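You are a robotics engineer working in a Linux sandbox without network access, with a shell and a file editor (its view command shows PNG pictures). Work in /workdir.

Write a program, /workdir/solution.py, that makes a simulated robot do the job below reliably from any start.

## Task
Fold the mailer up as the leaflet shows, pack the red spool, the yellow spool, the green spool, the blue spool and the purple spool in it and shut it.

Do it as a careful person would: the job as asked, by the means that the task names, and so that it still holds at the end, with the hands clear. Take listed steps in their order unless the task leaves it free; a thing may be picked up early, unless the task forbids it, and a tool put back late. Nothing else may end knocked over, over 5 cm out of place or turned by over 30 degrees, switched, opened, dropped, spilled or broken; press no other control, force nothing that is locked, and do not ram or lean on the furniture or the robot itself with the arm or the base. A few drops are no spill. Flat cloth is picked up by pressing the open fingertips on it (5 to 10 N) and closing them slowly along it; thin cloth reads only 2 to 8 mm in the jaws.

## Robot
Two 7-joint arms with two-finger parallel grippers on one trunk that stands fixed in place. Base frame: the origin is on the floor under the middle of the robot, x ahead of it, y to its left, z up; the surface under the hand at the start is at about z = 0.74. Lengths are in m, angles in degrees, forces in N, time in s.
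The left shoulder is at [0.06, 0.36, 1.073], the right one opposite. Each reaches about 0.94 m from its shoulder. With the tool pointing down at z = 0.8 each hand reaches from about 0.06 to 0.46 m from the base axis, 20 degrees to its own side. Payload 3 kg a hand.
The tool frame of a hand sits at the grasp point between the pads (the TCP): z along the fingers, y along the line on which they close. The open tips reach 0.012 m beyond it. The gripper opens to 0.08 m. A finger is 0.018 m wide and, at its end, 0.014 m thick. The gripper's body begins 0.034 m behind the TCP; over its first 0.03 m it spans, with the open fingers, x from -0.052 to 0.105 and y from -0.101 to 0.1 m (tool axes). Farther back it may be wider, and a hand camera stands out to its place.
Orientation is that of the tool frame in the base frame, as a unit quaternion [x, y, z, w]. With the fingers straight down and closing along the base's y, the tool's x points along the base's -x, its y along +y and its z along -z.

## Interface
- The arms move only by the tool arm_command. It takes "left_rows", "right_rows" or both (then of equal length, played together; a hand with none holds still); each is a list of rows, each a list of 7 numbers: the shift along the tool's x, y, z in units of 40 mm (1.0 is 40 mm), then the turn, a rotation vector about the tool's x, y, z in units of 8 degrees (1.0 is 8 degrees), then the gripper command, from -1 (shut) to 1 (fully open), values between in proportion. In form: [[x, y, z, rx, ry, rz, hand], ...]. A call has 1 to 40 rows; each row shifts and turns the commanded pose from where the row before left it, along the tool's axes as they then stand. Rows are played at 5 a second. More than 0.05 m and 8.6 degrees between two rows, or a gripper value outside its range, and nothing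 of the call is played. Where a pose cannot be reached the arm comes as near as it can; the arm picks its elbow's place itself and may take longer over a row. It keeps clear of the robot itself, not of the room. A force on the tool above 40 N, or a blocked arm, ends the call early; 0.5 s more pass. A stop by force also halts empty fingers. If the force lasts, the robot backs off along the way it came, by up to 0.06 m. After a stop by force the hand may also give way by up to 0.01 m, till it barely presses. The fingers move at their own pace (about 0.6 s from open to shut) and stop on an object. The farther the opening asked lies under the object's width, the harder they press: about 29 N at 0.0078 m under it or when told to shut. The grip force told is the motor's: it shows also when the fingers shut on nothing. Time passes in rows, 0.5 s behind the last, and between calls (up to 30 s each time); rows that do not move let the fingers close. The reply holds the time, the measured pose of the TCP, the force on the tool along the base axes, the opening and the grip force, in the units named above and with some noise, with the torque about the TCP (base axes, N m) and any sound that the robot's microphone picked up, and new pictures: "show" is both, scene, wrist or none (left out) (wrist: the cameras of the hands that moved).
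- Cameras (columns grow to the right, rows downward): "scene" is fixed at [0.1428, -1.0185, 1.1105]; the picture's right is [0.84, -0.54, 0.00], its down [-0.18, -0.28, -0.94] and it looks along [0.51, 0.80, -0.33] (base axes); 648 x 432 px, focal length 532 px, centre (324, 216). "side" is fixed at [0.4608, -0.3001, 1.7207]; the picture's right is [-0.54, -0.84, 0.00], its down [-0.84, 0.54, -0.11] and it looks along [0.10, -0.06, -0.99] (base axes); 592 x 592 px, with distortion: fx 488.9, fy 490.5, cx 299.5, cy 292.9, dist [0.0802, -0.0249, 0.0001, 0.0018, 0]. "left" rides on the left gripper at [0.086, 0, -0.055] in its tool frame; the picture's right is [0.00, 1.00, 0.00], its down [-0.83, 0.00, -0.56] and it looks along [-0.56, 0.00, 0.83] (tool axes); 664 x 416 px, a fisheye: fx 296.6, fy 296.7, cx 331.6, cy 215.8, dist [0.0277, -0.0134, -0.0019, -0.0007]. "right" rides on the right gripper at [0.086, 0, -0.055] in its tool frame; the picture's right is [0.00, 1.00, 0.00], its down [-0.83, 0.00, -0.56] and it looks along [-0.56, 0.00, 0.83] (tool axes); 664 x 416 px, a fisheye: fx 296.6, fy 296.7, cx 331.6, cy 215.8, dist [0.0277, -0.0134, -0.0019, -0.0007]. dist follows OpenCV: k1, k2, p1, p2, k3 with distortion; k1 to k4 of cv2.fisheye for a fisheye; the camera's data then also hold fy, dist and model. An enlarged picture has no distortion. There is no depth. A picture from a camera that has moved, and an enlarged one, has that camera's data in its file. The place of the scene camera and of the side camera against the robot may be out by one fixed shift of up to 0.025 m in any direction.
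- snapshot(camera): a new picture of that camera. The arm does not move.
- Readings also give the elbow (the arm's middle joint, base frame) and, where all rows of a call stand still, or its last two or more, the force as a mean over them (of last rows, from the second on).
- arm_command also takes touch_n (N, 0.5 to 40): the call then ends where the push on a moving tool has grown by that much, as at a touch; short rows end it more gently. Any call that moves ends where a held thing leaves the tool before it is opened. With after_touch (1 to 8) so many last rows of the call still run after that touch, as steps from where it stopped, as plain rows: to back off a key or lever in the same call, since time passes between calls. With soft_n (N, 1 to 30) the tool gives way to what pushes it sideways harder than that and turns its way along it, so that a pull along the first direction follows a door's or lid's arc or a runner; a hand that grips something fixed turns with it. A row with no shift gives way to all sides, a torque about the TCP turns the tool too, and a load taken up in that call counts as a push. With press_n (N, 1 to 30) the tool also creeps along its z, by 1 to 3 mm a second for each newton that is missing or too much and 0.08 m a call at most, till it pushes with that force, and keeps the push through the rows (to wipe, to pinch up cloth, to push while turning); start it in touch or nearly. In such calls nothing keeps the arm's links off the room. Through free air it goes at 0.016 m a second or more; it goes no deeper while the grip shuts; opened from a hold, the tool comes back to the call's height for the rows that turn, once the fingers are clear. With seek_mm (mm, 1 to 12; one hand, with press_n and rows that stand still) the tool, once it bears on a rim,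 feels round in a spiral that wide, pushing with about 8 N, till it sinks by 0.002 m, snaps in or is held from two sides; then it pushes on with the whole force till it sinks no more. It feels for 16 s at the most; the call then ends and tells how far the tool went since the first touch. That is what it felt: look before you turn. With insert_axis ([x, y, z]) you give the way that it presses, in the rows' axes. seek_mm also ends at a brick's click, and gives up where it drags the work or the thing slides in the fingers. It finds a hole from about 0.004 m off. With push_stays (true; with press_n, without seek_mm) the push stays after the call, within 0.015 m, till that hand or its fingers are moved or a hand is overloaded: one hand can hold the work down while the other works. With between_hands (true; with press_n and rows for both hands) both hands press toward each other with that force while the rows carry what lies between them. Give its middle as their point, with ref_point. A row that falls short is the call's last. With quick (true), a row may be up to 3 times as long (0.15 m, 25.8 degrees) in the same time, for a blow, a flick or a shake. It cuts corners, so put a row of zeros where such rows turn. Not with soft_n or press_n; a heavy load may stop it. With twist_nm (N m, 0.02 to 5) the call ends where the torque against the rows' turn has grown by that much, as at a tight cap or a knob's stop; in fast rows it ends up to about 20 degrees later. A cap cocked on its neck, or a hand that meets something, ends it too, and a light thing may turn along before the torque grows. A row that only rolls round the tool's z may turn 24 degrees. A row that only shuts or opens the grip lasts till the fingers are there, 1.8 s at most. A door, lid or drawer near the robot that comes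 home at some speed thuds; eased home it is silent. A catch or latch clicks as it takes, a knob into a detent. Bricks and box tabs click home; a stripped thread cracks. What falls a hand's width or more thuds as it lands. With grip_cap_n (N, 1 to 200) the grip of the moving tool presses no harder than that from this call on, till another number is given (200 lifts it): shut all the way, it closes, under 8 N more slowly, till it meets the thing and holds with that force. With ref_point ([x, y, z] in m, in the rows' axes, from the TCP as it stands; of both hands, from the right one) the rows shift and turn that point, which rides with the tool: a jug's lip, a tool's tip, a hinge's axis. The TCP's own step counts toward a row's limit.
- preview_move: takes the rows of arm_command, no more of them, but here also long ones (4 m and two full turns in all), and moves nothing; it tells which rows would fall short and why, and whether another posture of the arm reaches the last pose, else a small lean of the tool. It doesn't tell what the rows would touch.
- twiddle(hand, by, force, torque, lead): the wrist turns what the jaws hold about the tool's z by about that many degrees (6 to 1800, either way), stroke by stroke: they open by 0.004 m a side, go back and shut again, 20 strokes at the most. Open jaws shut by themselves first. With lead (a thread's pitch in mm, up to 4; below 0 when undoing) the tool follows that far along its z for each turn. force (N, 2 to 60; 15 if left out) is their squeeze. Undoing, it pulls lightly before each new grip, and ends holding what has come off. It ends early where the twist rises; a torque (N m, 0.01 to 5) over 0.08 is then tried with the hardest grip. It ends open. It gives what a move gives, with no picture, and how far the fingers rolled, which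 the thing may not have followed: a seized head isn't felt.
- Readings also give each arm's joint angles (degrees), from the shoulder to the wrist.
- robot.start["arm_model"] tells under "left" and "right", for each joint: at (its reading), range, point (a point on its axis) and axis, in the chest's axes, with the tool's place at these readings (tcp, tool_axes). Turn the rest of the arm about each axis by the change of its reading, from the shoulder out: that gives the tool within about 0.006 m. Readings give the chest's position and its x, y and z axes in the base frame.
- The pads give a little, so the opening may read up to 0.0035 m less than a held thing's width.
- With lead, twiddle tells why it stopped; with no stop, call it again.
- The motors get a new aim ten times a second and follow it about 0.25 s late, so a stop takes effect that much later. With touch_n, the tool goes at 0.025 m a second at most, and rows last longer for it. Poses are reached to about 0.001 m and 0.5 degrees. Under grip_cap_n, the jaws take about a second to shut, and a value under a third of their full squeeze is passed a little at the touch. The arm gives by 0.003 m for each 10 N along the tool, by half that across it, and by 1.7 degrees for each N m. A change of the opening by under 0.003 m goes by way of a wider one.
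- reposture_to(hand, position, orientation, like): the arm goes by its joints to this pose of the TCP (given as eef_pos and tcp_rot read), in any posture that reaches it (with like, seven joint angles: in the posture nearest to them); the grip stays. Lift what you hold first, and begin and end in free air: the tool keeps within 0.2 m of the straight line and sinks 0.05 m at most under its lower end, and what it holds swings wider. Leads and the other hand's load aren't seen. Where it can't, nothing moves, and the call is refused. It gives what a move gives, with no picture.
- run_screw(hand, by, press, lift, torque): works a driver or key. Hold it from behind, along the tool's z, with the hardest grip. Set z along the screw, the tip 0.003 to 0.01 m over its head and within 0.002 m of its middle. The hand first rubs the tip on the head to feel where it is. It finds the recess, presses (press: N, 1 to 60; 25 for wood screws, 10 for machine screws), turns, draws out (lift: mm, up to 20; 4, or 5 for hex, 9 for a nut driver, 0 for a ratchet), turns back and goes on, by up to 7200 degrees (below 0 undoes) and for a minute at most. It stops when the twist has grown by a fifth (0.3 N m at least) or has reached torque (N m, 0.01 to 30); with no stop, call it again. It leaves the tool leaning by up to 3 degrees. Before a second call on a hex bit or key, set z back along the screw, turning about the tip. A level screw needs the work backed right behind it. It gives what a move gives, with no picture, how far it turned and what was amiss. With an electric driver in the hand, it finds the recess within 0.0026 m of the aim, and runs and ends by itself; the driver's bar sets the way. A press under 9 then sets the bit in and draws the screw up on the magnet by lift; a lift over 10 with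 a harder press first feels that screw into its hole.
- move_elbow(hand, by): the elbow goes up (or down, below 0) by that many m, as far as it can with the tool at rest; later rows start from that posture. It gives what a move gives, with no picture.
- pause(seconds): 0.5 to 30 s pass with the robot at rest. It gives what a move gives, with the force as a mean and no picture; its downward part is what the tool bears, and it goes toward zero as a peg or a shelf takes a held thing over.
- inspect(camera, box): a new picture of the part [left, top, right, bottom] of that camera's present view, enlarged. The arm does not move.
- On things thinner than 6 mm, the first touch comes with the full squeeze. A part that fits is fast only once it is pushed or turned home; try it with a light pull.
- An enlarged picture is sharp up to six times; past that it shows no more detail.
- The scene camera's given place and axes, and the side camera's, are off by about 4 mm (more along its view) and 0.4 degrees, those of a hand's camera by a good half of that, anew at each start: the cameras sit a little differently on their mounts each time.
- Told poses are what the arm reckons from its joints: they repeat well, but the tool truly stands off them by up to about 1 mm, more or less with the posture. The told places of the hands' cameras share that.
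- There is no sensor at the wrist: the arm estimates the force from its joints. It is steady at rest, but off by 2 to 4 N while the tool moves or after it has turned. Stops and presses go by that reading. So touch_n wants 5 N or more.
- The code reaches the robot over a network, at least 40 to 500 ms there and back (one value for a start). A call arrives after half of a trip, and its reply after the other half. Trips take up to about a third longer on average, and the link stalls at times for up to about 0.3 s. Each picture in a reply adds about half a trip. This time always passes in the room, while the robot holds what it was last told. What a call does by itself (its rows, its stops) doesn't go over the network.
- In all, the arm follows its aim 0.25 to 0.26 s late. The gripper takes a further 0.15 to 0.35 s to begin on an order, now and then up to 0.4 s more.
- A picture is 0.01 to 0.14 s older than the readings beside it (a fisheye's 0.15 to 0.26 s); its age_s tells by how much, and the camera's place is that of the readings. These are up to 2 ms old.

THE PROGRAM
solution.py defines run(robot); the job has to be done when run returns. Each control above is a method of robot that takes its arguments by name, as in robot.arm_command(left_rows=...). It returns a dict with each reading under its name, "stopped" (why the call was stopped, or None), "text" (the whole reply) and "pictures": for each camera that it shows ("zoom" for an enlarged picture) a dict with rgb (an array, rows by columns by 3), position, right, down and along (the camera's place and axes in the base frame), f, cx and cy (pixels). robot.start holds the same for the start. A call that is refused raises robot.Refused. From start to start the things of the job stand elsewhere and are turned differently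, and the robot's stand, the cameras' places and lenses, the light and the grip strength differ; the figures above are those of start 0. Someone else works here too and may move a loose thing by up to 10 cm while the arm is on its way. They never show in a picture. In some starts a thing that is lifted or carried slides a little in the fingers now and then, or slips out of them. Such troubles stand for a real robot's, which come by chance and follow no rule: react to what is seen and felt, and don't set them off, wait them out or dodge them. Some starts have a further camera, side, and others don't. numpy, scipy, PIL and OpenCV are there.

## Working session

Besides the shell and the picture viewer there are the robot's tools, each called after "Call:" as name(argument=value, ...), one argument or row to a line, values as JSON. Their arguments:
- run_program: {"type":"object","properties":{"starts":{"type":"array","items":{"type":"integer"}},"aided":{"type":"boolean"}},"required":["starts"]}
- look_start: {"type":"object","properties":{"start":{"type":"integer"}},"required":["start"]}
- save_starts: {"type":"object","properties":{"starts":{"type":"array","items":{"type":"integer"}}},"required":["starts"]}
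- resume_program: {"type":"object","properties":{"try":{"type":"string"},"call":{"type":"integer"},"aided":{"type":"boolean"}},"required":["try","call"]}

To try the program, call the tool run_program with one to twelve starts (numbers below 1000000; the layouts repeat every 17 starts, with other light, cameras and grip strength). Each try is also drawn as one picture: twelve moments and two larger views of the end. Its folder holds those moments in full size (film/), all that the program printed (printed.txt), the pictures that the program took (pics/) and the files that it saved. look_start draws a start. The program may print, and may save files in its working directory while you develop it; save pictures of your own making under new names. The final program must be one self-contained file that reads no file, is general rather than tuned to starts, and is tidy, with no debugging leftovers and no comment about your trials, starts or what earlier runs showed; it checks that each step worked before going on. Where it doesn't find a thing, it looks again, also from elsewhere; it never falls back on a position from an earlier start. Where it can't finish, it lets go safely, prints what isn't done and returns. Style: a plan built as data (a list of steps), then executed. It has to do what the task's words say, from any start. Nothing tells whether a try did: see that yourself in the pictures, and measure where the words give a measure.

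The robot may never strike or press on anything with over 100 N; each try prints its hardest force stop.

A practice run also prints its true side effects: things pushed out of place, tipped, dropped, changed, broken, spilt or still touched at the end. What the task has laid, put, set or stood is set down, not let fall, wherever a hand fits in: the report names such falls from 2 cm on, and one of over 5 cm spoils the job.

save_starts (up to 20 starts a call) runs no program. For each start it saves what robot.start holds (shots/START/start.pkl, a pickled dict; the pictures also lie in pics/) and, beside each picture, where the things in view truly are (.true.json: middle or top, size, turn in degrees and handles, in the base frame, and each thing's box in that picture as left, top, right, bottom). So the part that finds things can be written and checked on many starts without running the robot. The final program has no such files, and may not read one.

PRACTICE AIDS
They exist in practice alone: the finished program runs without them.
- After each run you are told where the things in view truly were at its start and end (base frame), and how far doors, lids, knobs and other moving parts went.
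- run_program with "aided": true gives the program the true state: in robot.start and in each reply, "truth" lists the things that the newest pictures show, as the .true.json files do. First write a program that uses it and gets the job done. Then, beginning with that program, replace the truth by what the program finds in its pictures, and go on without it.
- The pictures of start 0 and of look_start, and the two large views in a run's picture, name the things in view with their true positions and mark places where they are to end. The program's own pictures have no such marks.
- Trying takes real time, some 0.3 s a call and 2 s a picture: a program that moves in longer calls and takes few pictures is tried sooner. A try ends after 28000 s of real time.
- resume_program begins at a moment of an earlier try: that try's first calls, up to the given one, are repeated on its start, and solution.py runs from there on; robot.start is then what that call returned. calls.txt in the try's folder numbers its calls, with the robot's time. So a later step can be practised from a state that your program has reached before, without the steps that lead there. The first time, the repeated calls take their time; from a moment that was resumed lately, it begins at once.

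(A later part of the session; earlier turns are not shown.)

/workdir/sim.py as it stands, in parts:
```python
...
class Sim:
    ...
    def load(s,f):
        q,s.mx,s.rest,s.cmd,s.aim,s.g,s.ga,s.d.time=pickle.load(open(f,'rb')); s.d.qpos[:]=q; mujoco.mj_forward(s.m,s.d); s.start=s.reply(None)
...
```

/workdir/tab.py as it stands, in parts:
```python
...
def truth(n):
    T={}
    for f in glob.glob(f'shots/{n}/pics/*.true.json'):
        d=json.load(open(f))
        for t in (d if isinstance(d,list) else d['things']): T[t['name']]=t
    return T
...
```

```bash
cd /workdir && for f in e17 e18 e19; do echo "#### $f"; cat $f.py; done; cat tab.py kin.py mont.py ortho_all.py
```

```text
#### e17
def main(robot):
    A=Arms(robot); _take(robot.start); fr=true_frame(); h='right'
    wall=lambda z,o=0,tilt=0,pace=SLOW:fr.aim((-40,-67.9+4.8*cos(tilt)-z*sin(tilt),z*cos(tilt)+4.8*sin(tilt)),-90,(0,-tilt),o,pace)
    A.move({h:[fr.aim((150,255,70),90)],'left':[wall(70,34,pace=FAST),wall(8,34,pace=20)]}); A.trim(*HANDS)
    A.move({'left':[wall(5,34)]+[wall(5)]*5+[wall(5,tilt=a) for a in np.linspace(0,14,8)]}); state(A,fr,'tipped','left')
    if TR['mailer']['tilt']<10: return
    def push(a,x=56,pace=20,r=180):
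        return fr.aim((x,66.5+r*cos(a)+FINGER*min(1,a/50),r*sin(a)),90,(38,0),pace=pace,contact=(-9,0))
    A.move({h:[push(18,105,FAST),push(18,pace=EASY)]}); state(A,fr,'under',h)
    A.move({h:[push(a) for a in np.linspace(19,32,8)],'left':[wall(5,tilt=a) for a in np.linspace(14,0,8)]+[wall(-5)]}); state(A,fr,'down',*HANDS)
    A.move({h:[push(a) for a in range(35,101,5)]}); state(A,fr,'up',h)
    if TR['mailer lid']['now']>45: return
    A.wait(1.5)
    A.move({h:[push(a) for a in range(95,44,-10)]+[push(45,170,FAST)]}); state(A,fr,'rest',h)
    fr=true_frame(); W={k:wing_fold(fr,k,*lid_now()) for k in HANDS}
    A.move({'left':[wall(5)]+[wall(5,34)]*3+[wall(70,34,pace=25)]}); A.trim(*HANDS)
    A.move({k:[fr.aim((SIDE[k]*190,200 if k==h else 0,150),30*SIDE[k],(20*SIDE[k],10)),W[k].aim(0,70,60,pace=FAST),W[k].aim(0,26,60)]+[W[k].aim(0,26,0)]*5 for k in HANDS}); state(A,fr,'pinched',*HANDS)
    for k in ('right','left'):
        turn_panel(A,fr,k,W[k]); flatten(A,fr,k,W[k])
    A.wait(1)
    A.move({k:[W[k].aim(0,-16,34,9)]*3+[W[k].aim(0,60,34,9)] for k in HANDS}); state(A,fr,'rest',*HANDS)
#### e18
def flap(A):
    fr=true_frame(); h='right'
    fr=Frame(482,-204,1); W={k:wing_fold(fr,k,42,14) for k in HANDS}; log([(W[k].aim(0,-16,0,1.5)-A.aim[k]).round() for k in HANDS]); A.aim['left'][6]=0
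    A.move({h:[W[h].aim(0,-16,34,9)]*3+[W[h].aim(0,50,34,9)]}); state(A,fr,'rest',h)
    f=flap_fold(true_frame(),*lid_now())
    up=W[h].aim(0,50,34,9,FAST); up[:3]+=fr.axes@W[h].along*95
    A.move({h:[up,f.aim(0,62,44,pace=FAST),f.aim(0,26,44)]+[f.aim(0,26,0)]*5}); state(A,fr,'pinched',h); log(J(A,h))
    A.move({h:[f.aim(a,26,0) for a in np.linspace(0,106,16)[1:]]}); state(A,fr,' turned',h); log(J(A,h))
    A.move({h:[f.aim(a,26,0) for a in np.linspace(106,55,9)[1:]]})
    k='left'; A.move({k:[W[k].aim(0,-16,34,9)]*3+[W[k].aim(0,60,34,9)]})
    A.move({h:[f.aim(55,26,25)]*3+[f.aim(55,60,25)]}); state(A,fr,' let go',h); log(J(A,h))
def shut(A):
    fr=true_frame(); h='right'; T=25
    def push(b,l,s,off=0,pace=EASY):
        hinge,out,inw=lid_axes(b,l)
        return fr.aim(hinge+s*out-(1.4+off)*inw+45*ACROSS,90,(0,T),80,pace,contact=(0,-40-FINGER))
    bridge=lambda e,gap=1,dz=0,pace=SLOW:fr.aim((45,67.9+gap-80*cos(T),48.4+(80*cos(T)-1.4-gap)*np.tan(np.radians(e))+dz),90,(0,T),80,pace,contact=(0,-40))
    b,l=lid_now(); start=push(b,l,110,0,FAST); start[:3]+=fr.axes@[0,32,0]
    A.move({h:[changed(A.aim[h],z=210),changed(start,z=210)]})
    hold_front(A,fr); state(A,fr,'hold','left'); log(J(A,h))
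    if A.force('left')[2]<10: return
    A.move({h:[start]+[push(*p,pace=20) for p in np.linspace((b,l,110),(90,15,95),8)]+[push(90,a,90) for a in range(20,46,5)]}); state(A,fr,'45',h,'left')
    fr=true_frame()
    A.move({h:[push(90,a,90) for a in (50,55)]+[bridge(30,4)]}); state(A,fr,'30',h)
    zoom(A,'scene',fr.to_base((0,0,60)),130)
    def tuck(e,phi,r=27,pace=SLOW):
        p=(-40,66.5-123*cos(e)-r*cos(phi)-1.4*sin(phi),46.9+123*sin(e)-r*sin(phi)+1.4*cos(phi))
        return fr.aim(p,0,(0,-15),pace=pace,contact=(0,9))
    k='left'
    A.move({k:[fr.aim((-40,-72,52),0,(0,-35),pace=SLOW),fr.aim((-40,-105,65),0,(0,-30)),tuck(21,10,45,FAST)]}); A.trim(k)
    A.move({h:[bridge(21,4),bridge(21,1)]}); state(A,fr,'21',h)
    A.move({k:[tuck(21,a) for a in (20,35,50,65,80,88)]}); state(A,fr,'tucked',*HANDS)
    A.move({k:[tuck(14,88,22)],h:[bridge(14)]}); state(A,fr,'14',*HANDS)
    zoom(A,'scene',fr.to_base((0,0,60)),130)
    A.move({k:[fr.aim((-40,-100,60),0,(0,-15),pace=EASY)]}); state(A,fr,'off',h)
    A.move({h:[bridge(12,4),bridge(0,4)]}); state(A,fr,'0',h)
    A.move({h:[bridge(0,4,-3)]}); state(A,fr,'-3',h)
    A.wait(3)
    A.move({h:[bridge(0,6,10),bridge(0,10,70,20)]}); state(A,fr,'free',h)
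    A.wait(5); state(A,fr,'later',h)
    zoom(A,'scene',fr.to_base((0,0,60)),130)
def pack(A):
    fr=true_frame()
    A.move({'right':[changed(A.aim['right'],z=210),fr.aim((220,20,150),60)],'left':[fr.aim((-220,60,150),-30)]}); A.trim(*HANDS)
    for c,h,x,y,yaw in (('red','right',-47,-9,90),('yellow','right',0,-9,90),('green','right',47,-9,90),('blue','left',30,33,0),('purple','left',-30,33,0)):
        p=np.array(TR[c+' spool']['centre'][:2])*1e3; at=lambda z,o,pace=FAST:aim((*p,z),90 if h=='right' else 0,opening=o,pace=pace)
        A.move({h:[at(75,62),at(30,62),at(6,62,EASY)]+[at(6,28)]*4}); o=A.opening(h)
        fr=true_frame(); to=lambda z,o=28,pace=FAST:fr.aim((x,y,z),yaw,opening=o,pace=pace)
        A.move({h:[at(72,28),fr.aim((150*SIDE[h],-10,72),yaw,opening=28),to(72),to(20,pace=20),to(8.5,pace=SLOW)]+[to(8.5,45)]*3+[to(72,45,25),fr.aim((170*SIDE[h],-10,75),yaw,opening=45)]})
        state(A,fr,c+f' {o:.0f} '+str(true_frame().from_base(np.array(TR[c+' spool']['centre'])*1e3-TABLE_Z*UP)))
def main(robot):
    A=Arms(robot); _take(robot.start); flap(A); pack(A); shut(A)
#### e19
def shut(A):
    fr=true_frame(); h='right'; k='left'; T=25; d=np.array([-sin(15),cos(15)])
    def push(b,l,s,pace=EASY):
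        hinge,out,inw=lid_axes(b,l)
        return fr.aim(hinge+s*out-3*inw+32*ACROSS,105,T*d,80,pace,contact=-(40+FINGER)*d)
    bridge=lambda e,gap=1,dz=0,pace=SLOW:fr.aim((29,gap,48.4+(68.5-gap)*np.tan(np.radians(e))+dz),105,T*d,80,pace,contact=-40*d)
    b,l=lid_now(); start=push(b,l,110,FAST); start[:3]+=fr.axes@[0,32,0]
    at=lambda z,pace,y=-68:fr.aim((-108,y,z),0,(0,-37),80,pace)
    A.move({h:[changed(A.aim[h],z=210),changed(start,z=210)],k:[at(85,FAST),at(56,25)]}); A.trim(*HANDS)
    A.move({k:[at(40,SLOW)]}); state(A,fr,'hold',k)
    if A.force(k)[2]<8: return
    A.move({h:[start]+[push(*p,pace=20) for p in np.linspace((b,l,110),(90,15,95),8)]+[push(90,a,90) for a in np.linspace(20,53,7)]}); state(A,fr,'53',h,k)
    fr=true_frame()
    def tuck(e,phi,r=27,pace=SLOW):
        p=(-15,66.5-123*cos(e)-r*cos(phi)-1.4*sin(phi),46.9+123*sin(e)-r*sin(phi)+1.4*cos(phi))
        return fr.aim(p,0,(0,-23),76,pace,contact=(0,9))
    A.move({k:[at(52,SLOW,-72),at(60,20,-110),fr.aim((-15,-112,75),0,(0,-23),76)]}); A.trim(k); state(A,fr,'alone',h)
    A.move({h:[bridge(30,4),bridge(20,4),bridge(20,0)]}); state(A,fr,'21',h)
    A.move({k:[tuck(21,0,42,EASY)]+[tuck(21,a) for a in (5,20,35,50,65,80,95)]}); state(A,fr,'tucked',*HANDS)
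    zoom(A,'scene',fr.to_base((0,0,60)),130)
    A.move({k:[tuck(17,98,25),tuck(13,102,19)],h:[bridge(16,0),bridge(11,0)]}); state(A,fr,'14',*HANDS)
    A.move({k:[fr.aim((-15,-100,60),0,(0,-23),76,pace=EASY)]}); state(A,fr,'off',h)
    if A.force(h)[2]>15: return
    A.move({h:[bridge(10,3),bridge(3,3)]}); state(A,fr,'3',h)
    if A.force(h)[2]>18: return
    A.move({h:[bridge(0,3)]}); state(A,fr,'0',h)
    A.move({h:[bridge(0,4,-4)]}); state(A,fr,'-4',h)
    A.wait(3)
    A.move({h:[bridge(0,6,10),bridge(0,10,70,20)]}); state(A,fr,'free',h)
    A.wait(5); state(A,fr,'later',h)
    zoom(A,'scene',fr.to_base((0,0,60)),130)
def main(robot):
    A=Arms(robot); _take(robot.start); TR.setdefault('mailer back wall',{'now':42}); TR.setdefault('mailer lid',{'now':7}); shut(A)
import json,glob,numpy as np,pickle
exec(open('src/core.py').read())
def truth(n):
    T={}
    for f in glob.glob(f'shots/{n}/pics/*.true.json'):
        d=json.load(open(f))
        for t in (d if isinstance(d,list) else d['things']): T[t['name']]=t
    return T
if __name__=='__main__':
  np.set_printoptions(precision=0,suppress=True)
  for n in range(17):
    T=truth(n); m=T['mailer']; fr=Frame(m['centre'][0]*1e3,m['centre'][1]*1e3,m['yaw']+90)
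    L=fr.to_base([-146,48,0]); c=fr.to_base([0,53,0]); s=pickle.load(open(f'shots/{n}/start.pkl','rb'))
    print(n,fr.pose,'mid',c[:2],'Ld',int(np.hypot(L[0]-60,L[1]-360)),*[k[0]+str(np.array(T[k+' spool']['centre'][:2])*1e3) for k in('red','yellow','green','blue','purple') if k+' spool' in T],'side' in s['pictures'],[k for k in T if 'mailer' not in k and 'spool' not in k])
import pickle,numpy as np
from scipy.optimize import least_squares
exec(open('/workdir/src/core.py').read())
np.set_printoptions(precision=0,suppress=True,linewidth=200)
_s=pickle.load(open('/workdir/shots/9/start.pkl','rb')); M=_s['arm_model']; CH=np.array([0,0,1073.1-740])
def fk(h,q,pts=False):
    m=M[h]; R=np.eye(3); t=np.zeros(3); P=[]
    for a,q0,p,ax in zip(q,m['at'],m['point'],m['axis']):
        p=np.array(p)*1e3; r=turn(np.array(ax)*(a-q0)); P.append(R@p+t+CH); t=t+R@(p-r@p); R=R@r
    out=R@(np.array(m['tcp'])*1e3)+t+CH,R@np.array(m['tool_axes']).T
    return (*out,P) if pts else out
HOME={'right':[10,25,0,130,0,25,10],'left':[50,45,0,100,0,33,50]}
def ik(h,p,R,q0=None,w=.02):
    lo,hi=np.array(M[h]['range']).T; q0=np.clip(HOME[h] if q0 is None else q0,lo+1,hi-1)
    def f(q):
        pp,RR=fk(h,q); return np.r_[pp-p,5*Rotation.from_matrix(R.T@RR).as_rotvec(degrees=True),w*(q-q0),2*((q-(lo+hi)/2)/(hi-lo)*2)**8]
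    r=least_squares(f,q0,bounds=(lo,hi)); return r.x,np.linalg.norm(r.fun[:6]),min((r.x-lo).min(),(hi-r.x).min())
if __name__=='__main__':
    print(fk('right',[49.8,31.1,-34.5,125.8,-146.3,-32.5,79.9],True))
    fr=Frame(475,-200,0)
    for h,pt,yaw,lean in (('right',(15,-185,0),90,(0,0)),('right',(0,-230,20),90,(0,0)),('right',(0,-60,5),90,(0,0)),('right',(145,0,0),90,(0,0)),('right',(120,-110,14),90,(15,-17)),('right',(120,110,14),90,(15,17)),('right',(60,60,14),90,(0,17)),('right',(45,290,0),90,(0,0)),('left',(-145,0,0),-90,(0,0)),('left',(-62,185,0),-90,(-12,0)),('left',(-30,-70,48),0,(0,-20)),('left',(-60,60,14),-90,(0,17))):
        q,e,m=ik(h,*tcp_of(fr.aim(pt,yaw,lean))); print(h,pt,yaw,lean,q,round(e,1),round(m))
import sys,glob,cv2,numpy as np,os
# usage: mont.py [run|-] pattern cols width [from to]
run=sys.argv[1]; run=sorted(glob.glob('runs/*'))[-1] if run=='-' else glob.glob(f'runs/{run}*')[0]
fs=sorted(glob.glob(f'{run}/{sys.argv[2]}.png')); cols=int(sys.argv[3]); w=int(sys.argv[4])
if len(sys.argv)>5: fs=[fs[int(i)] for i in sys.argv[5].split(',')] if ',' in sys.argv[5] else fs[int(sys.argv[5]):int(sys.argv[6]) if len(sys.argv)>6 else None]
ims=[]
for f in fs:
    a=cv2.imread(f); a=cv2.resize(a,(w,int(a.shape[0]*w/a.shape[1])),interpolation=cv2.INTER_AREA); cv2.putText(a,os.path.basename(f)[:-4],(3,14),0,.45,(0,255,255),1); ims.append(a)
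rows=[]
for i in range(0,len(ims),cols):
    r=ims[i:i+cols]; h=max(a.shape[0] for a in r); o=np.zeros((h,w*cols,3),'u1')
    for j,a in enumerate(r): o[:a.shape[0],j*w:j*w+w]=a
    rows.append(o)
cv2.imwrite('tmp/a.png',np.vstack(rows)); print(run,len(fs))
from tab import *
ims=[]
for n in range(17):
    s=pickle.load(open(f'shots/{n}/start.pkl','rb')); c=s['pictures']['side']
    S=3.0
    y,x=np.meshgrid(np.arange(250,-800,-S),np.arange(1050,120,-S))
    P=np.stack([x/1e3,y/1e3,x*0+.741],-1)-c['position']
    Q=P@np.array([c['right'],c['down'],c['along']]).T
    K=np.array([[c['f'],0,c['cx']],[0,c.get('fy',c['f']),c['cy']],[0,0,1]])
    uv=cv2.projectPoints(Q.reshape(-1,3),np.zeros(3),np.zeros(3),K,np.array(c.get('dist',[0]*5),float))[0].reshape(*x.shape,2).astype('f')
    o=cv2.remap(np.ascontiguousarray(c['rgb'][...,::-1]),uv[...,0],uv[...,1],cv2.INTER_LINEAR)
    for X in range(200,1001,100): cv2.line(o,(0,int((1050-X)/S)),(o.shape[1] if X%200==0 else 10,int((1050-X)/S)),(0,160,160),1); cv2.putText(o,str(X),(0,int((1050-X)/S)),0,.35,(0,255,255))
    for Y in (0,-200,-400,-600): cv2.line(o,(int((250-Y)/S),0),(int((250-Y)/S),999),(0,160,160),1)
    cv2.putText(o,str(n),(300,20),0,.7,(0,255,255),2); ims.append(o)
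while len(ims)%5: ims.append(ims[0]*0)
cv2.imwrite('tmp/a.png',np.vstack([np.hstack(ims[i:i+5]) for i in range(0,len(ims),5)]))
```

View /workdir/start0/pics/000_side.png

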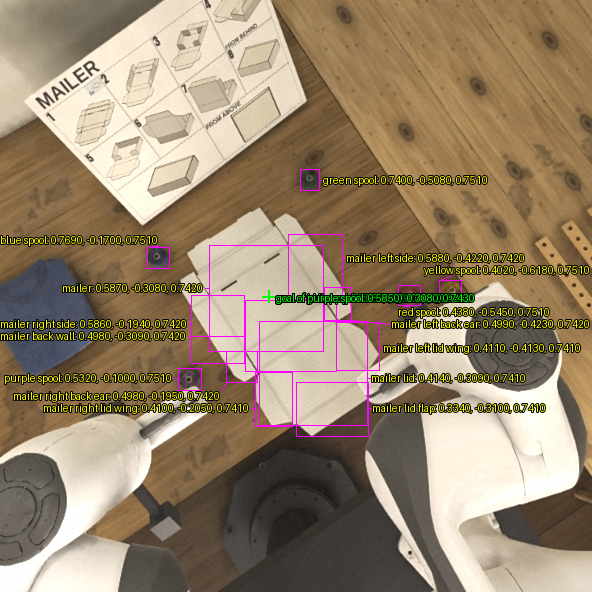

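```bash
cd /workdir && python3 tab.py; python3 ortho_all.py; ls shots shots/9 shots/9/pics; python3 -c "
import pickle,glob
for d in sorted(glob.glob('shots/*')):
    s=pickle.load(open(d+'/start.pkl','rb')); print(d,list(s['pictures']),[round(v,2) for v in s['pictures']['scene']['position']],round(s['pictures']['scene']['f']),s['pictures']['scene']['rgb'].shape,[round(v,2) for v in s['left_eef_pos']],[round(v,2) for v in s['right_eef_pos']],round(s['chest position'][2],3),round(s['pictures']['left']['f']))
"
```

```text
0 [ 587. -308.  180.] mid [ 534. -308.] Ld 944 r[ 438. -545.] y[ 402. -618.] g[ 740. -508.] b[ 769. -170.] p[ 532. -100.] True []
1 [ 451. -361.  -29.] mid [ 497. -387.] Ld 796 r[ 606. -561.] y[ 467. -573.] g[ 375. -566.] b[ 711. -266.] p[ 515. -152.] True ['folded blue t-shirt']
2 [ 544. -447.  -33.] mid [ 588. -476.] Ld 932 r[ 377. -587.] y[ 449. -624.] g[ 522. -638.] b[ 675. -292.] p[ 587. -195.] True ['folded blue t-shirt', 'folded yellow t-shirt']
3 [ 465. -346.  -16.] mid [ 516. -361.] Ld 759 r[ 540. -533.] y[ 314. -585.] g[ 464. -546.] b[ 618. -138.] p[ 477. -128.] True []
4 [ 587. -380.    3.] mid [ 640. -377.] Ld 819 r[ 352. -516.] y[ 621. -616.] g[ 451. -551.] b[522. -64.] p[ 444. -237.] True ['folded blue t-shirt']
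5 [ 584. -377.   35.] mid [ 627. -347.] Ld 760 r[ 468. -554.] y[ 396. -531.] g[ 587. -588.] b[ 612. -154.] p[ 476. -188.] True ['folded blue t-shirt', 'folded yellow t-shirt']
6 [ 490. -440.    1.] mid [ 543. -439.] Ld 807 r[ 494. -636.] y[ 640. -627.] g[ 374. -618.] b[ 555. -247.] p[ 635. -197.] True ['folded blue t-shirt', 'folded yellow t-shirt']
7 [ 529. -430.    9.] mid [ 581. -422.] Ld 806 r[ 423. -673.] y[ 356. -597.] g[ 678. -599.] b[ 481. -254.] p[ 610. -153.] True ['folded blue t-shirt', 'folded yellow t-shirt']
8 [ 534. -403.    5.] mid [ 587. -398.] Ld 797 r[ 391. -581.] y[ 681. -585.] g[ 595. -618.] b[ 577. -198.] p[498. -95.] True ['folded blue t-shirt', 'folded yellow t-shirt']
9 [ 538. -371.   21.] mid [ 587. -352.] Ld 744 r[ 544. -568.] y[ 657. -544.] g[ 420. -554.] b[ 515. -116.] p[619. -74.] True []
10 [ 647. -359.  -27.] mid [ 694. -383.] Ld 925 r[ 789. -521.] y[ 515. -538.] g[ 712. -536.] b[ 776. -133.] p[632. -46.] True []
11 [ 593. -320.   22.] mid [ 642. -300.] Ld 742 r[ 451. -486.] y[ 518. -505.] g[ 643. -509.] b[ 473. -162.] p[ 595. -114.] True ['dobby lag']
12 [ 453. -404.    2.] mid [ 506. -402.] Ld 754 r[ 384. -607.] y[ 451. -630.] g[ 568. -577.] b[ 529. -220.] p[ 624. -222.] True ['folded blue t-shirt', 'folded yellow t-shirt']
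13 [ 638. -323.   19.] mid [ 688. -306.] Ld 782 r[ 615. -530.] y[ 461. -483.] g[ 737. -511.] b[ 524. -137.] p[690. -71.] True ['dobby lag']
14 [ 518. -468.   32.] mid [ 563. -440.] Ld 798 r[ 350. -667.] y[ 599. -631.] g[ 665. -657.] b[ 525. -258.] p[ 599. -190.] True []
15 [ 524. -366.   -4.] mid [ 577. -370.] Ld 783 r[ 421. -538.] y[ 639. -544.] g[ 516. -542.] b[607. -81.] p[ 536. -123.] True []
16 [ 546. -307.  159.] mid [ 497. -288.] Ld 877 r[ 652. -541.] y[ 749. -528.] g[ 534. -510.] b[590. -87.] p[ 785. -151.] True []
shots:
0
1
10
1000
11
12
13
14
15
16
17
18
2
27
3
4
5
54321
6
7
8
9
999999

shots/9:
pics
start.pkl

shots/9/pics:
000_left.json
000_left.png
000_left.true.json
000_right.json
000_right.png
000_right.true.json
000_scene.json
000_scene.png
000_scene.true.json
000_side.json
000_side.png
000_side.true.json
shots/0 ['scene', 'right', 'left', 'side'] [np.float64(0.14), np.float64(-1.02), np.float64(1.11)] 532 (432, 648, 3) [0.48, -0.08, 1.06] [0.38, -0.45, 1.04] 1.073 297
shots/1 ['scene', 'right', 'left', 'side'] [np.float64(0.14), np.float64(-1.05), np.float64(1.21)] 594 (432, 648, 3) [0.52, -0.09, 1.01] [0.35, -0.46, 1.03] 1.073 297
shots/10 ['scene', 'right', 'left', 'side'] [np.float64(0.34), np.float64(-1.06), np.float64(1.26)] 588 (432, 648, 3) [0.48, -0.07, 0.98] [0.38, -0.39, 1.07] 1.073 297
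shots/1000 ['scene', 'right', 'left', 'side'] [np.float64(-0.29), np.float64(-1.1), np.float64(1.33)] 594 (432, 648, 3) [0.59, -0.0, 1.01] [0.43, -0.47, 1.06] 1.073 297
shots/11 ['scene', 'right', 'left', 'side'] [np.float64(0.79), np.float64(0.51), np.float64(1.1)] 544 (432, 648, 3) [0.49, -0.01, 1.01] [0.41, -0.54, 1.0] 1.073 297
shots/12 ['scene', 'right', 'left', 'side'] [np.float64(0.49), np.float64(-1.1), np.float64(1.21)] 554 (432, 648, 3) [0.48, -0.05, 1.01] [0.4, -0.54, 1.01] 1.073 297
shots/13 ['scene', 'right', 'left', 'side'] [np.float64(-0.07), np.float64(-0.8), np.float64(1.08)] 594 (432, 648, 3) [0.48, -0.05, 1.04] [0.37, -0.52, 1.07] 1.073 297
shots/14 ['scene', 'right', 'left', 'side'] [np.float64(-0.04), np.float64(-0.91), np.float64(1.12)] 528 (432, 648, 3) [0.41, -0.05, 1.07] [0.32, -0.47, 1.08] 1.073 297
shots/15 ['scene', 'right', 'left', 'side'] [np.float64(0.13), np.float64(0.7), np.float64(1.32)] 594 (432, 648, 3) [0.48, -0.06, 0.99] [0.42, -0.52, 1.0] 1.073 297
shots/16 ['scene', 'right', 'left', 'side'] [np.float64(0.33), np.float64(-1.01), np.float64(1.18)] 594 (432, 648, 3) [0.53, -0.0, 1.03] [0.45, -0.5, 1.01] 1.073 297
shots/17 ['scene', 'right', 'left', 'side'] [np.float64(0.24), np.float64(-1.05), np.float64(1.11)] 520 (432, 648, 3) [0.62, -0.0, 1.0] [0.37, -0.5, 1.0] 1.073 297
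shots/18 ['scene', 'right', 'left', 'side'] [np.float64(0.32), np.float64(-1.1), np.float64(1.21)] 526 (432, 648, 3) [0.41, -0.06, 1.07] [0.45, -0.49, 0.97] 1.073 297
shots/2 ['scene', 'right', 'left', 'side'] [np.float64(0.03), np.float64(-0.93), np.float64(1.25)] 591 (432, 648, 3) [0.61, -0.04, 1.0] [0.39, -0.55, 1.01] 1.073 297
shots/27 ['scene', 'right', 'left', 'side'] [np.float64(0.26), np.float64(-1.08), np.float64(1.13)] 594 (432, 648, 3) [0.48, -0.06, 0.98] [0.39, -0.51, 1.03] 1.073 297
shots/3 ['scene', 'right', 'left', 'side'] [np.float64(-0.02), np.float64(-0.91), np.float64(1.1)] 557 (432, 648, 3) [0.48, -0.07, 1.03] [0.38, -0.4, 1.07] 1.073 297
shots/4 ['scene', 'right', 'left', 'side'] [np.float64(-0.0), np.float64(-0.95), np.float64(1.14)] 594 (432, 648, 3) [0.48, -0.05, 1.01] [0.42, -0.53, 0.99] 1.073 297
shots/5 ['scene', 'right', 'left', 'side'] [np.float64(-0.34), np.float64(-1.03), np.float64(1.08)] 594 (432, 648, 3) [0.54, -0.02, 1.0] [0.33, -0.48, 1.08] 1.073 297
shots/54321 ['scene', 'right', 'left', 'side'] [np.float64(0.09), np.float64(-1.13), np.float64(1.11)] 578 (432, 648, 3) [0.48, -0.08, 1.04] [0.38, -0.48, 1.03] 1.073 297
shots/6 ['scene', 'right', 'left', 'side'] [np.float64(0.08), np.float64(-1.08), np.float64(1.23)] 594 (432, 648, 3) [0.48, -0.06, 1.0] [0.41, -0.5, 1.08] 1.073 297
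shots/7 ['scene', 'right', 'left', 'side'] [np.float64(0.28), np.float64(-1.09), np.float64(1.13)] 523 (432, 648, 3) [0.59, -0.04, 1.0] [0.38, -0.41, 1.0] 1.073 297
shots/8 ['scene', 'right', 'left', 'side'] [np.float64(0.16), np.float64(-1.01), np.float64(1.16)] 579 (432, 648, 3) [0.59, -0.04, 1.08] [0.37, -0.56, 1.04] 1.073 297
shots/9 ['scene', 'right', 'left', 'side'] [np.float64(0.3), np.float64(-1.1), np.float64(1.22)] 573 (432, 648, 3) [0.48, -0.07, 0.99] [0.42, -0.53, 1.03] 1.073 297
shots/999999 ['scene', 'right', 'left', 'side'] [np.float64(0.32), np.float64(-1.07), np.float64(1.18)] 562 (432, 648, 3) [0.6, -0.03, 1.02] [0.33, -0.45, 1.07] 1.073 297
```

View /workdir/tmp/a.png

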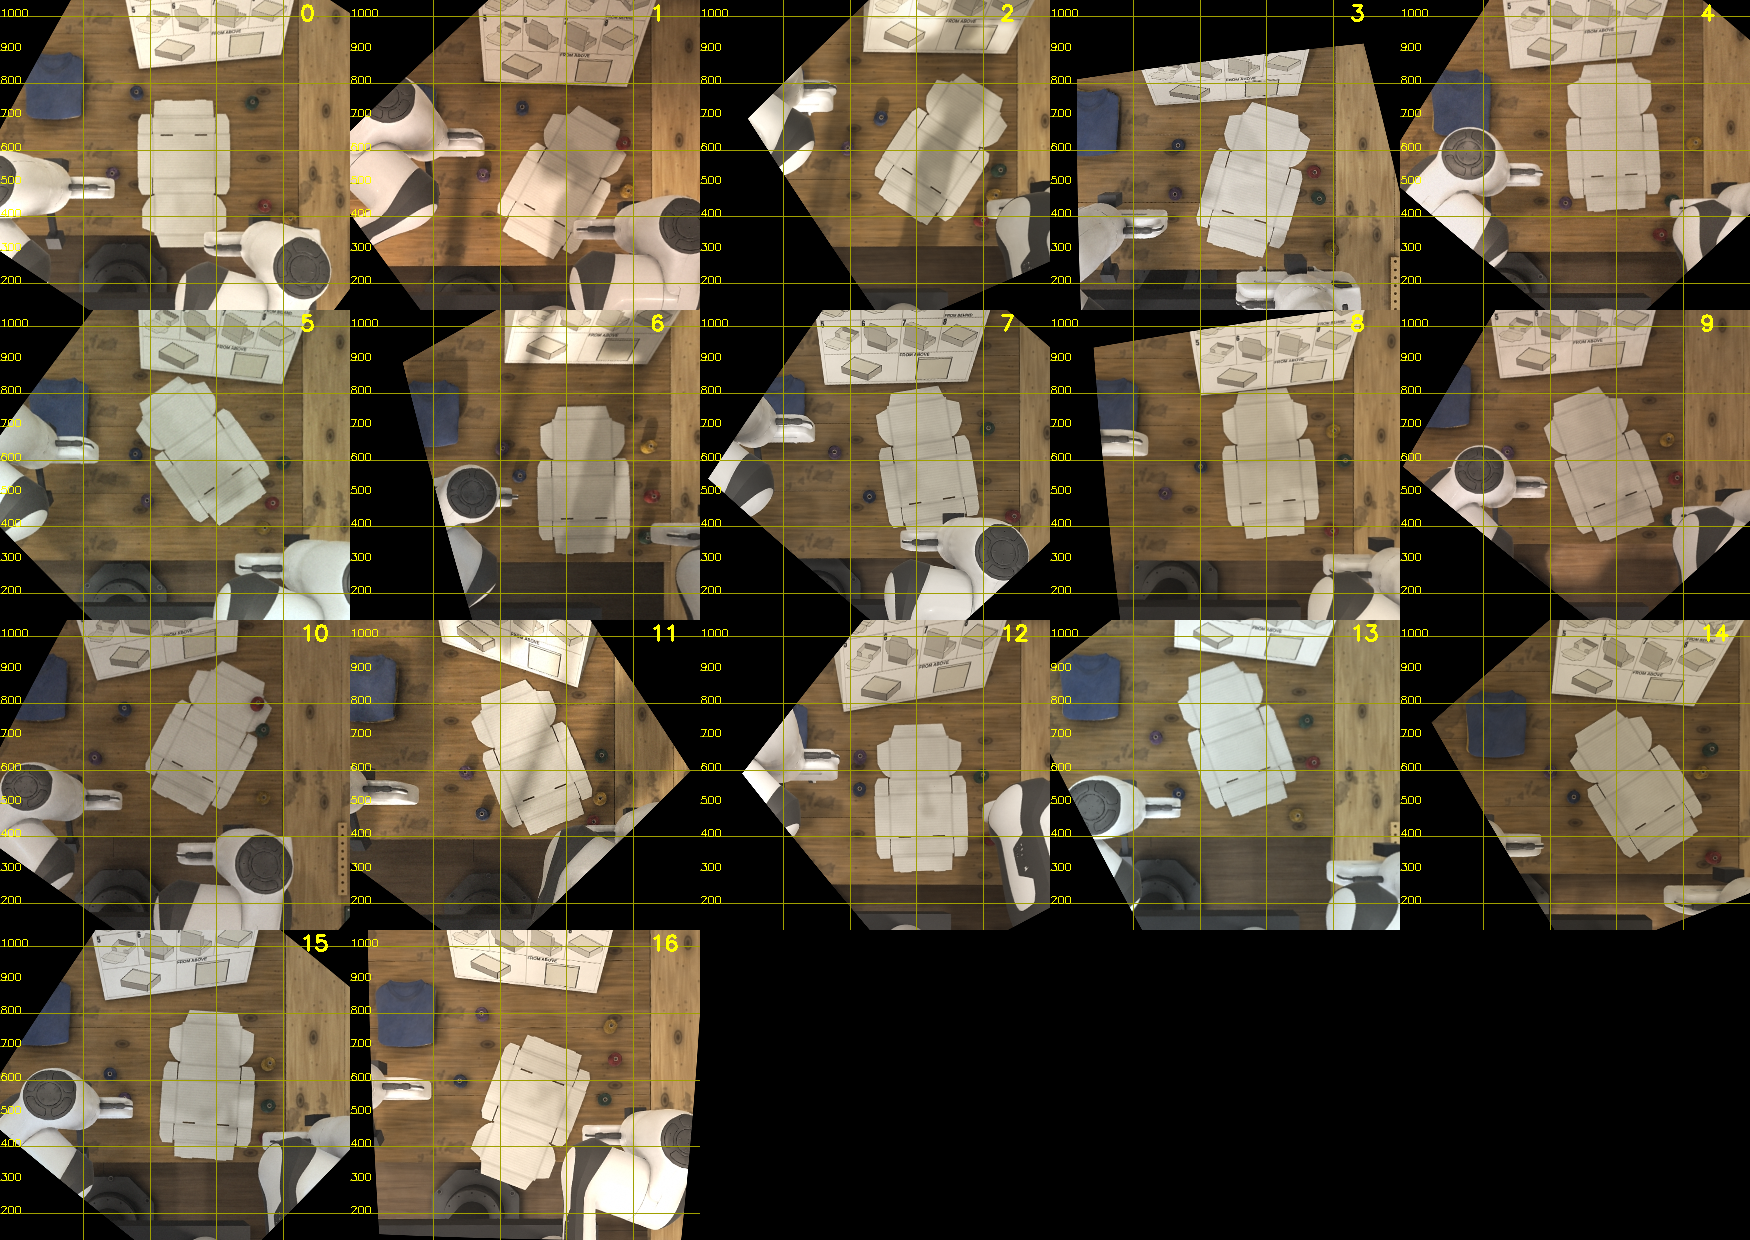

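```bash
cd /workdir && python3 -c "
import pickle,cv2,numpy as np
rows=[]
for n in (2,9,11):
    s=pickle.load(open(f'shots/{n}/start.pkl','rb')); P=s['pictures']
    rows.append(np.hstack([P[k]['rgb'][:416,:,::-1] for k in ('left','right')]))
cv2.imwrite('tmp/a.png',np.vstack(rows))
print({k:(v if k!='rgb' else v.shape) for k,v in P['left'].items()}); print([k for k in s]); print(s['text'][-700:])
"; ls runs/039*; ls runs/039*/pics; cat runs/039*/pics/*zoom.json | head -50; python3 -c "
from tab import *
T=truth(9)
for k in ('mailer','mailer lid','red spool'): print(T[k])"
```

```text
{'position': array([ 0.3998, -0.0129,  1.0603]), 'right': array([ 0.0012,  1.    , -0.0017]), 'down': array([ 0.8262, -0.    ,  0.5633]), 'along': array([ 0.5633, -0.0021, -0.8262]), 'f': 296.6, 'cx': 331.6, 'cy': 215.8, 'fy': 296.7, 'dist': array([ 0.0277, -0.0134, -0.0019, -0.0007]), 'model': 'fisheye', 'age_s': 0.244, 'rgb': (416, 664, 3)}
['stopped', 'text', 't', 'left_eef_pos', 'left_tcp_rot', 'left_wrist_force', 'left_moment', 'left_opening', 'left_finger_force', 'left_joint angles', 'left_elbow', 'right_eef_pos', 'right_tcp_rot', 'right_wrist_force', 'right_moment', 'right_opening', 'right_finger_force', 'right_joint angles', 'right_elbow', 'chest position', 'chest axes', 'pictures', 'arm_model']
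t: 0.0
left_eef_pos: [0.4855, -0.0133, 1.0055]
left_tcp_rot: [0.0, 1.0, 0.0, 0.001]
left_wrist_force: [0.0, 0.0, 0.0]
left_moment: [0.0, 0.0, 0.0]
left_opening: 0.08
left_finger_force: 0.1
left_joint angles: [35.3, 7.1, 6.1, 119.7, -1.0, 53.1, 42.0]
left_elbow: [0.1531, 0.2828, 1.376]
right_eef_pos: [0.4057, -0.535, 0.996]
right_tcp_rot: [0.0, 1.0, 0.0, 0.0]
right_wrist_force: [0.0, 0.0, 0.0]
right_moment: [0.0, 0.0, 0.0]
right_opening: 0.08
right_finger_force: 0.0
right_joint angles: [-27.9, -22.1, 1.1, 153.8, 0.5, 48.3, -27.3]
right_elbow: [0.023, -0.339, 1.397]
chest position: [-0.0001, -0.0001, 1.0731]
chest axes: [[1.0, 0.0004, 0.0], [-0.0004, 1.0, 0.0], [0.0, 0.0, 1.0]]
calls.txt
film
film.png
log.txt
pics
printed.txt
solution.py
173_scene.json
173_scene.png
174_zoom.json
174_zoom.png
183_zoom.json
183_zoom.png
{"position": [0.3031, -1.1024, 1.2227], "right": [0.9737, -0.2279, 0.0], "down": [-0.0942, -0.4027, -0.9105], "along": [0.2075, 0.8865, -0.4135], "f": 2527.1, "cx": 410.0, "cy": 207.2, "age_s": 0.032}{"position": [0.3031, -1.1024, 1.2227], "right": [0.9737, -0.2279, 0.0], "down": [-0.0942, -0.4027, -0.9105], "along": [0.2075, 0.8865, -0.4135], "f": 2527.1, "cx": 410.0, "cy": 207.2, "age_s": 0.037}{'name': 'mailer', 'centre': [0.538, -0.371, 0.741], 'size': [0.183, 0.133, 0.003], 'yaw': -69.0, 'tilt': 0, 'foot_top_z': [0.74, 0.743], 'box': [57, 96, 191, 238]}Traceback (most recent call last):
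  File "<string>", line 4, in <module>
    for k in ('mailer','mailer lid','red spool'): print(T[k])
                                                        ~^^^
KeyError: 'mailer lid'
```

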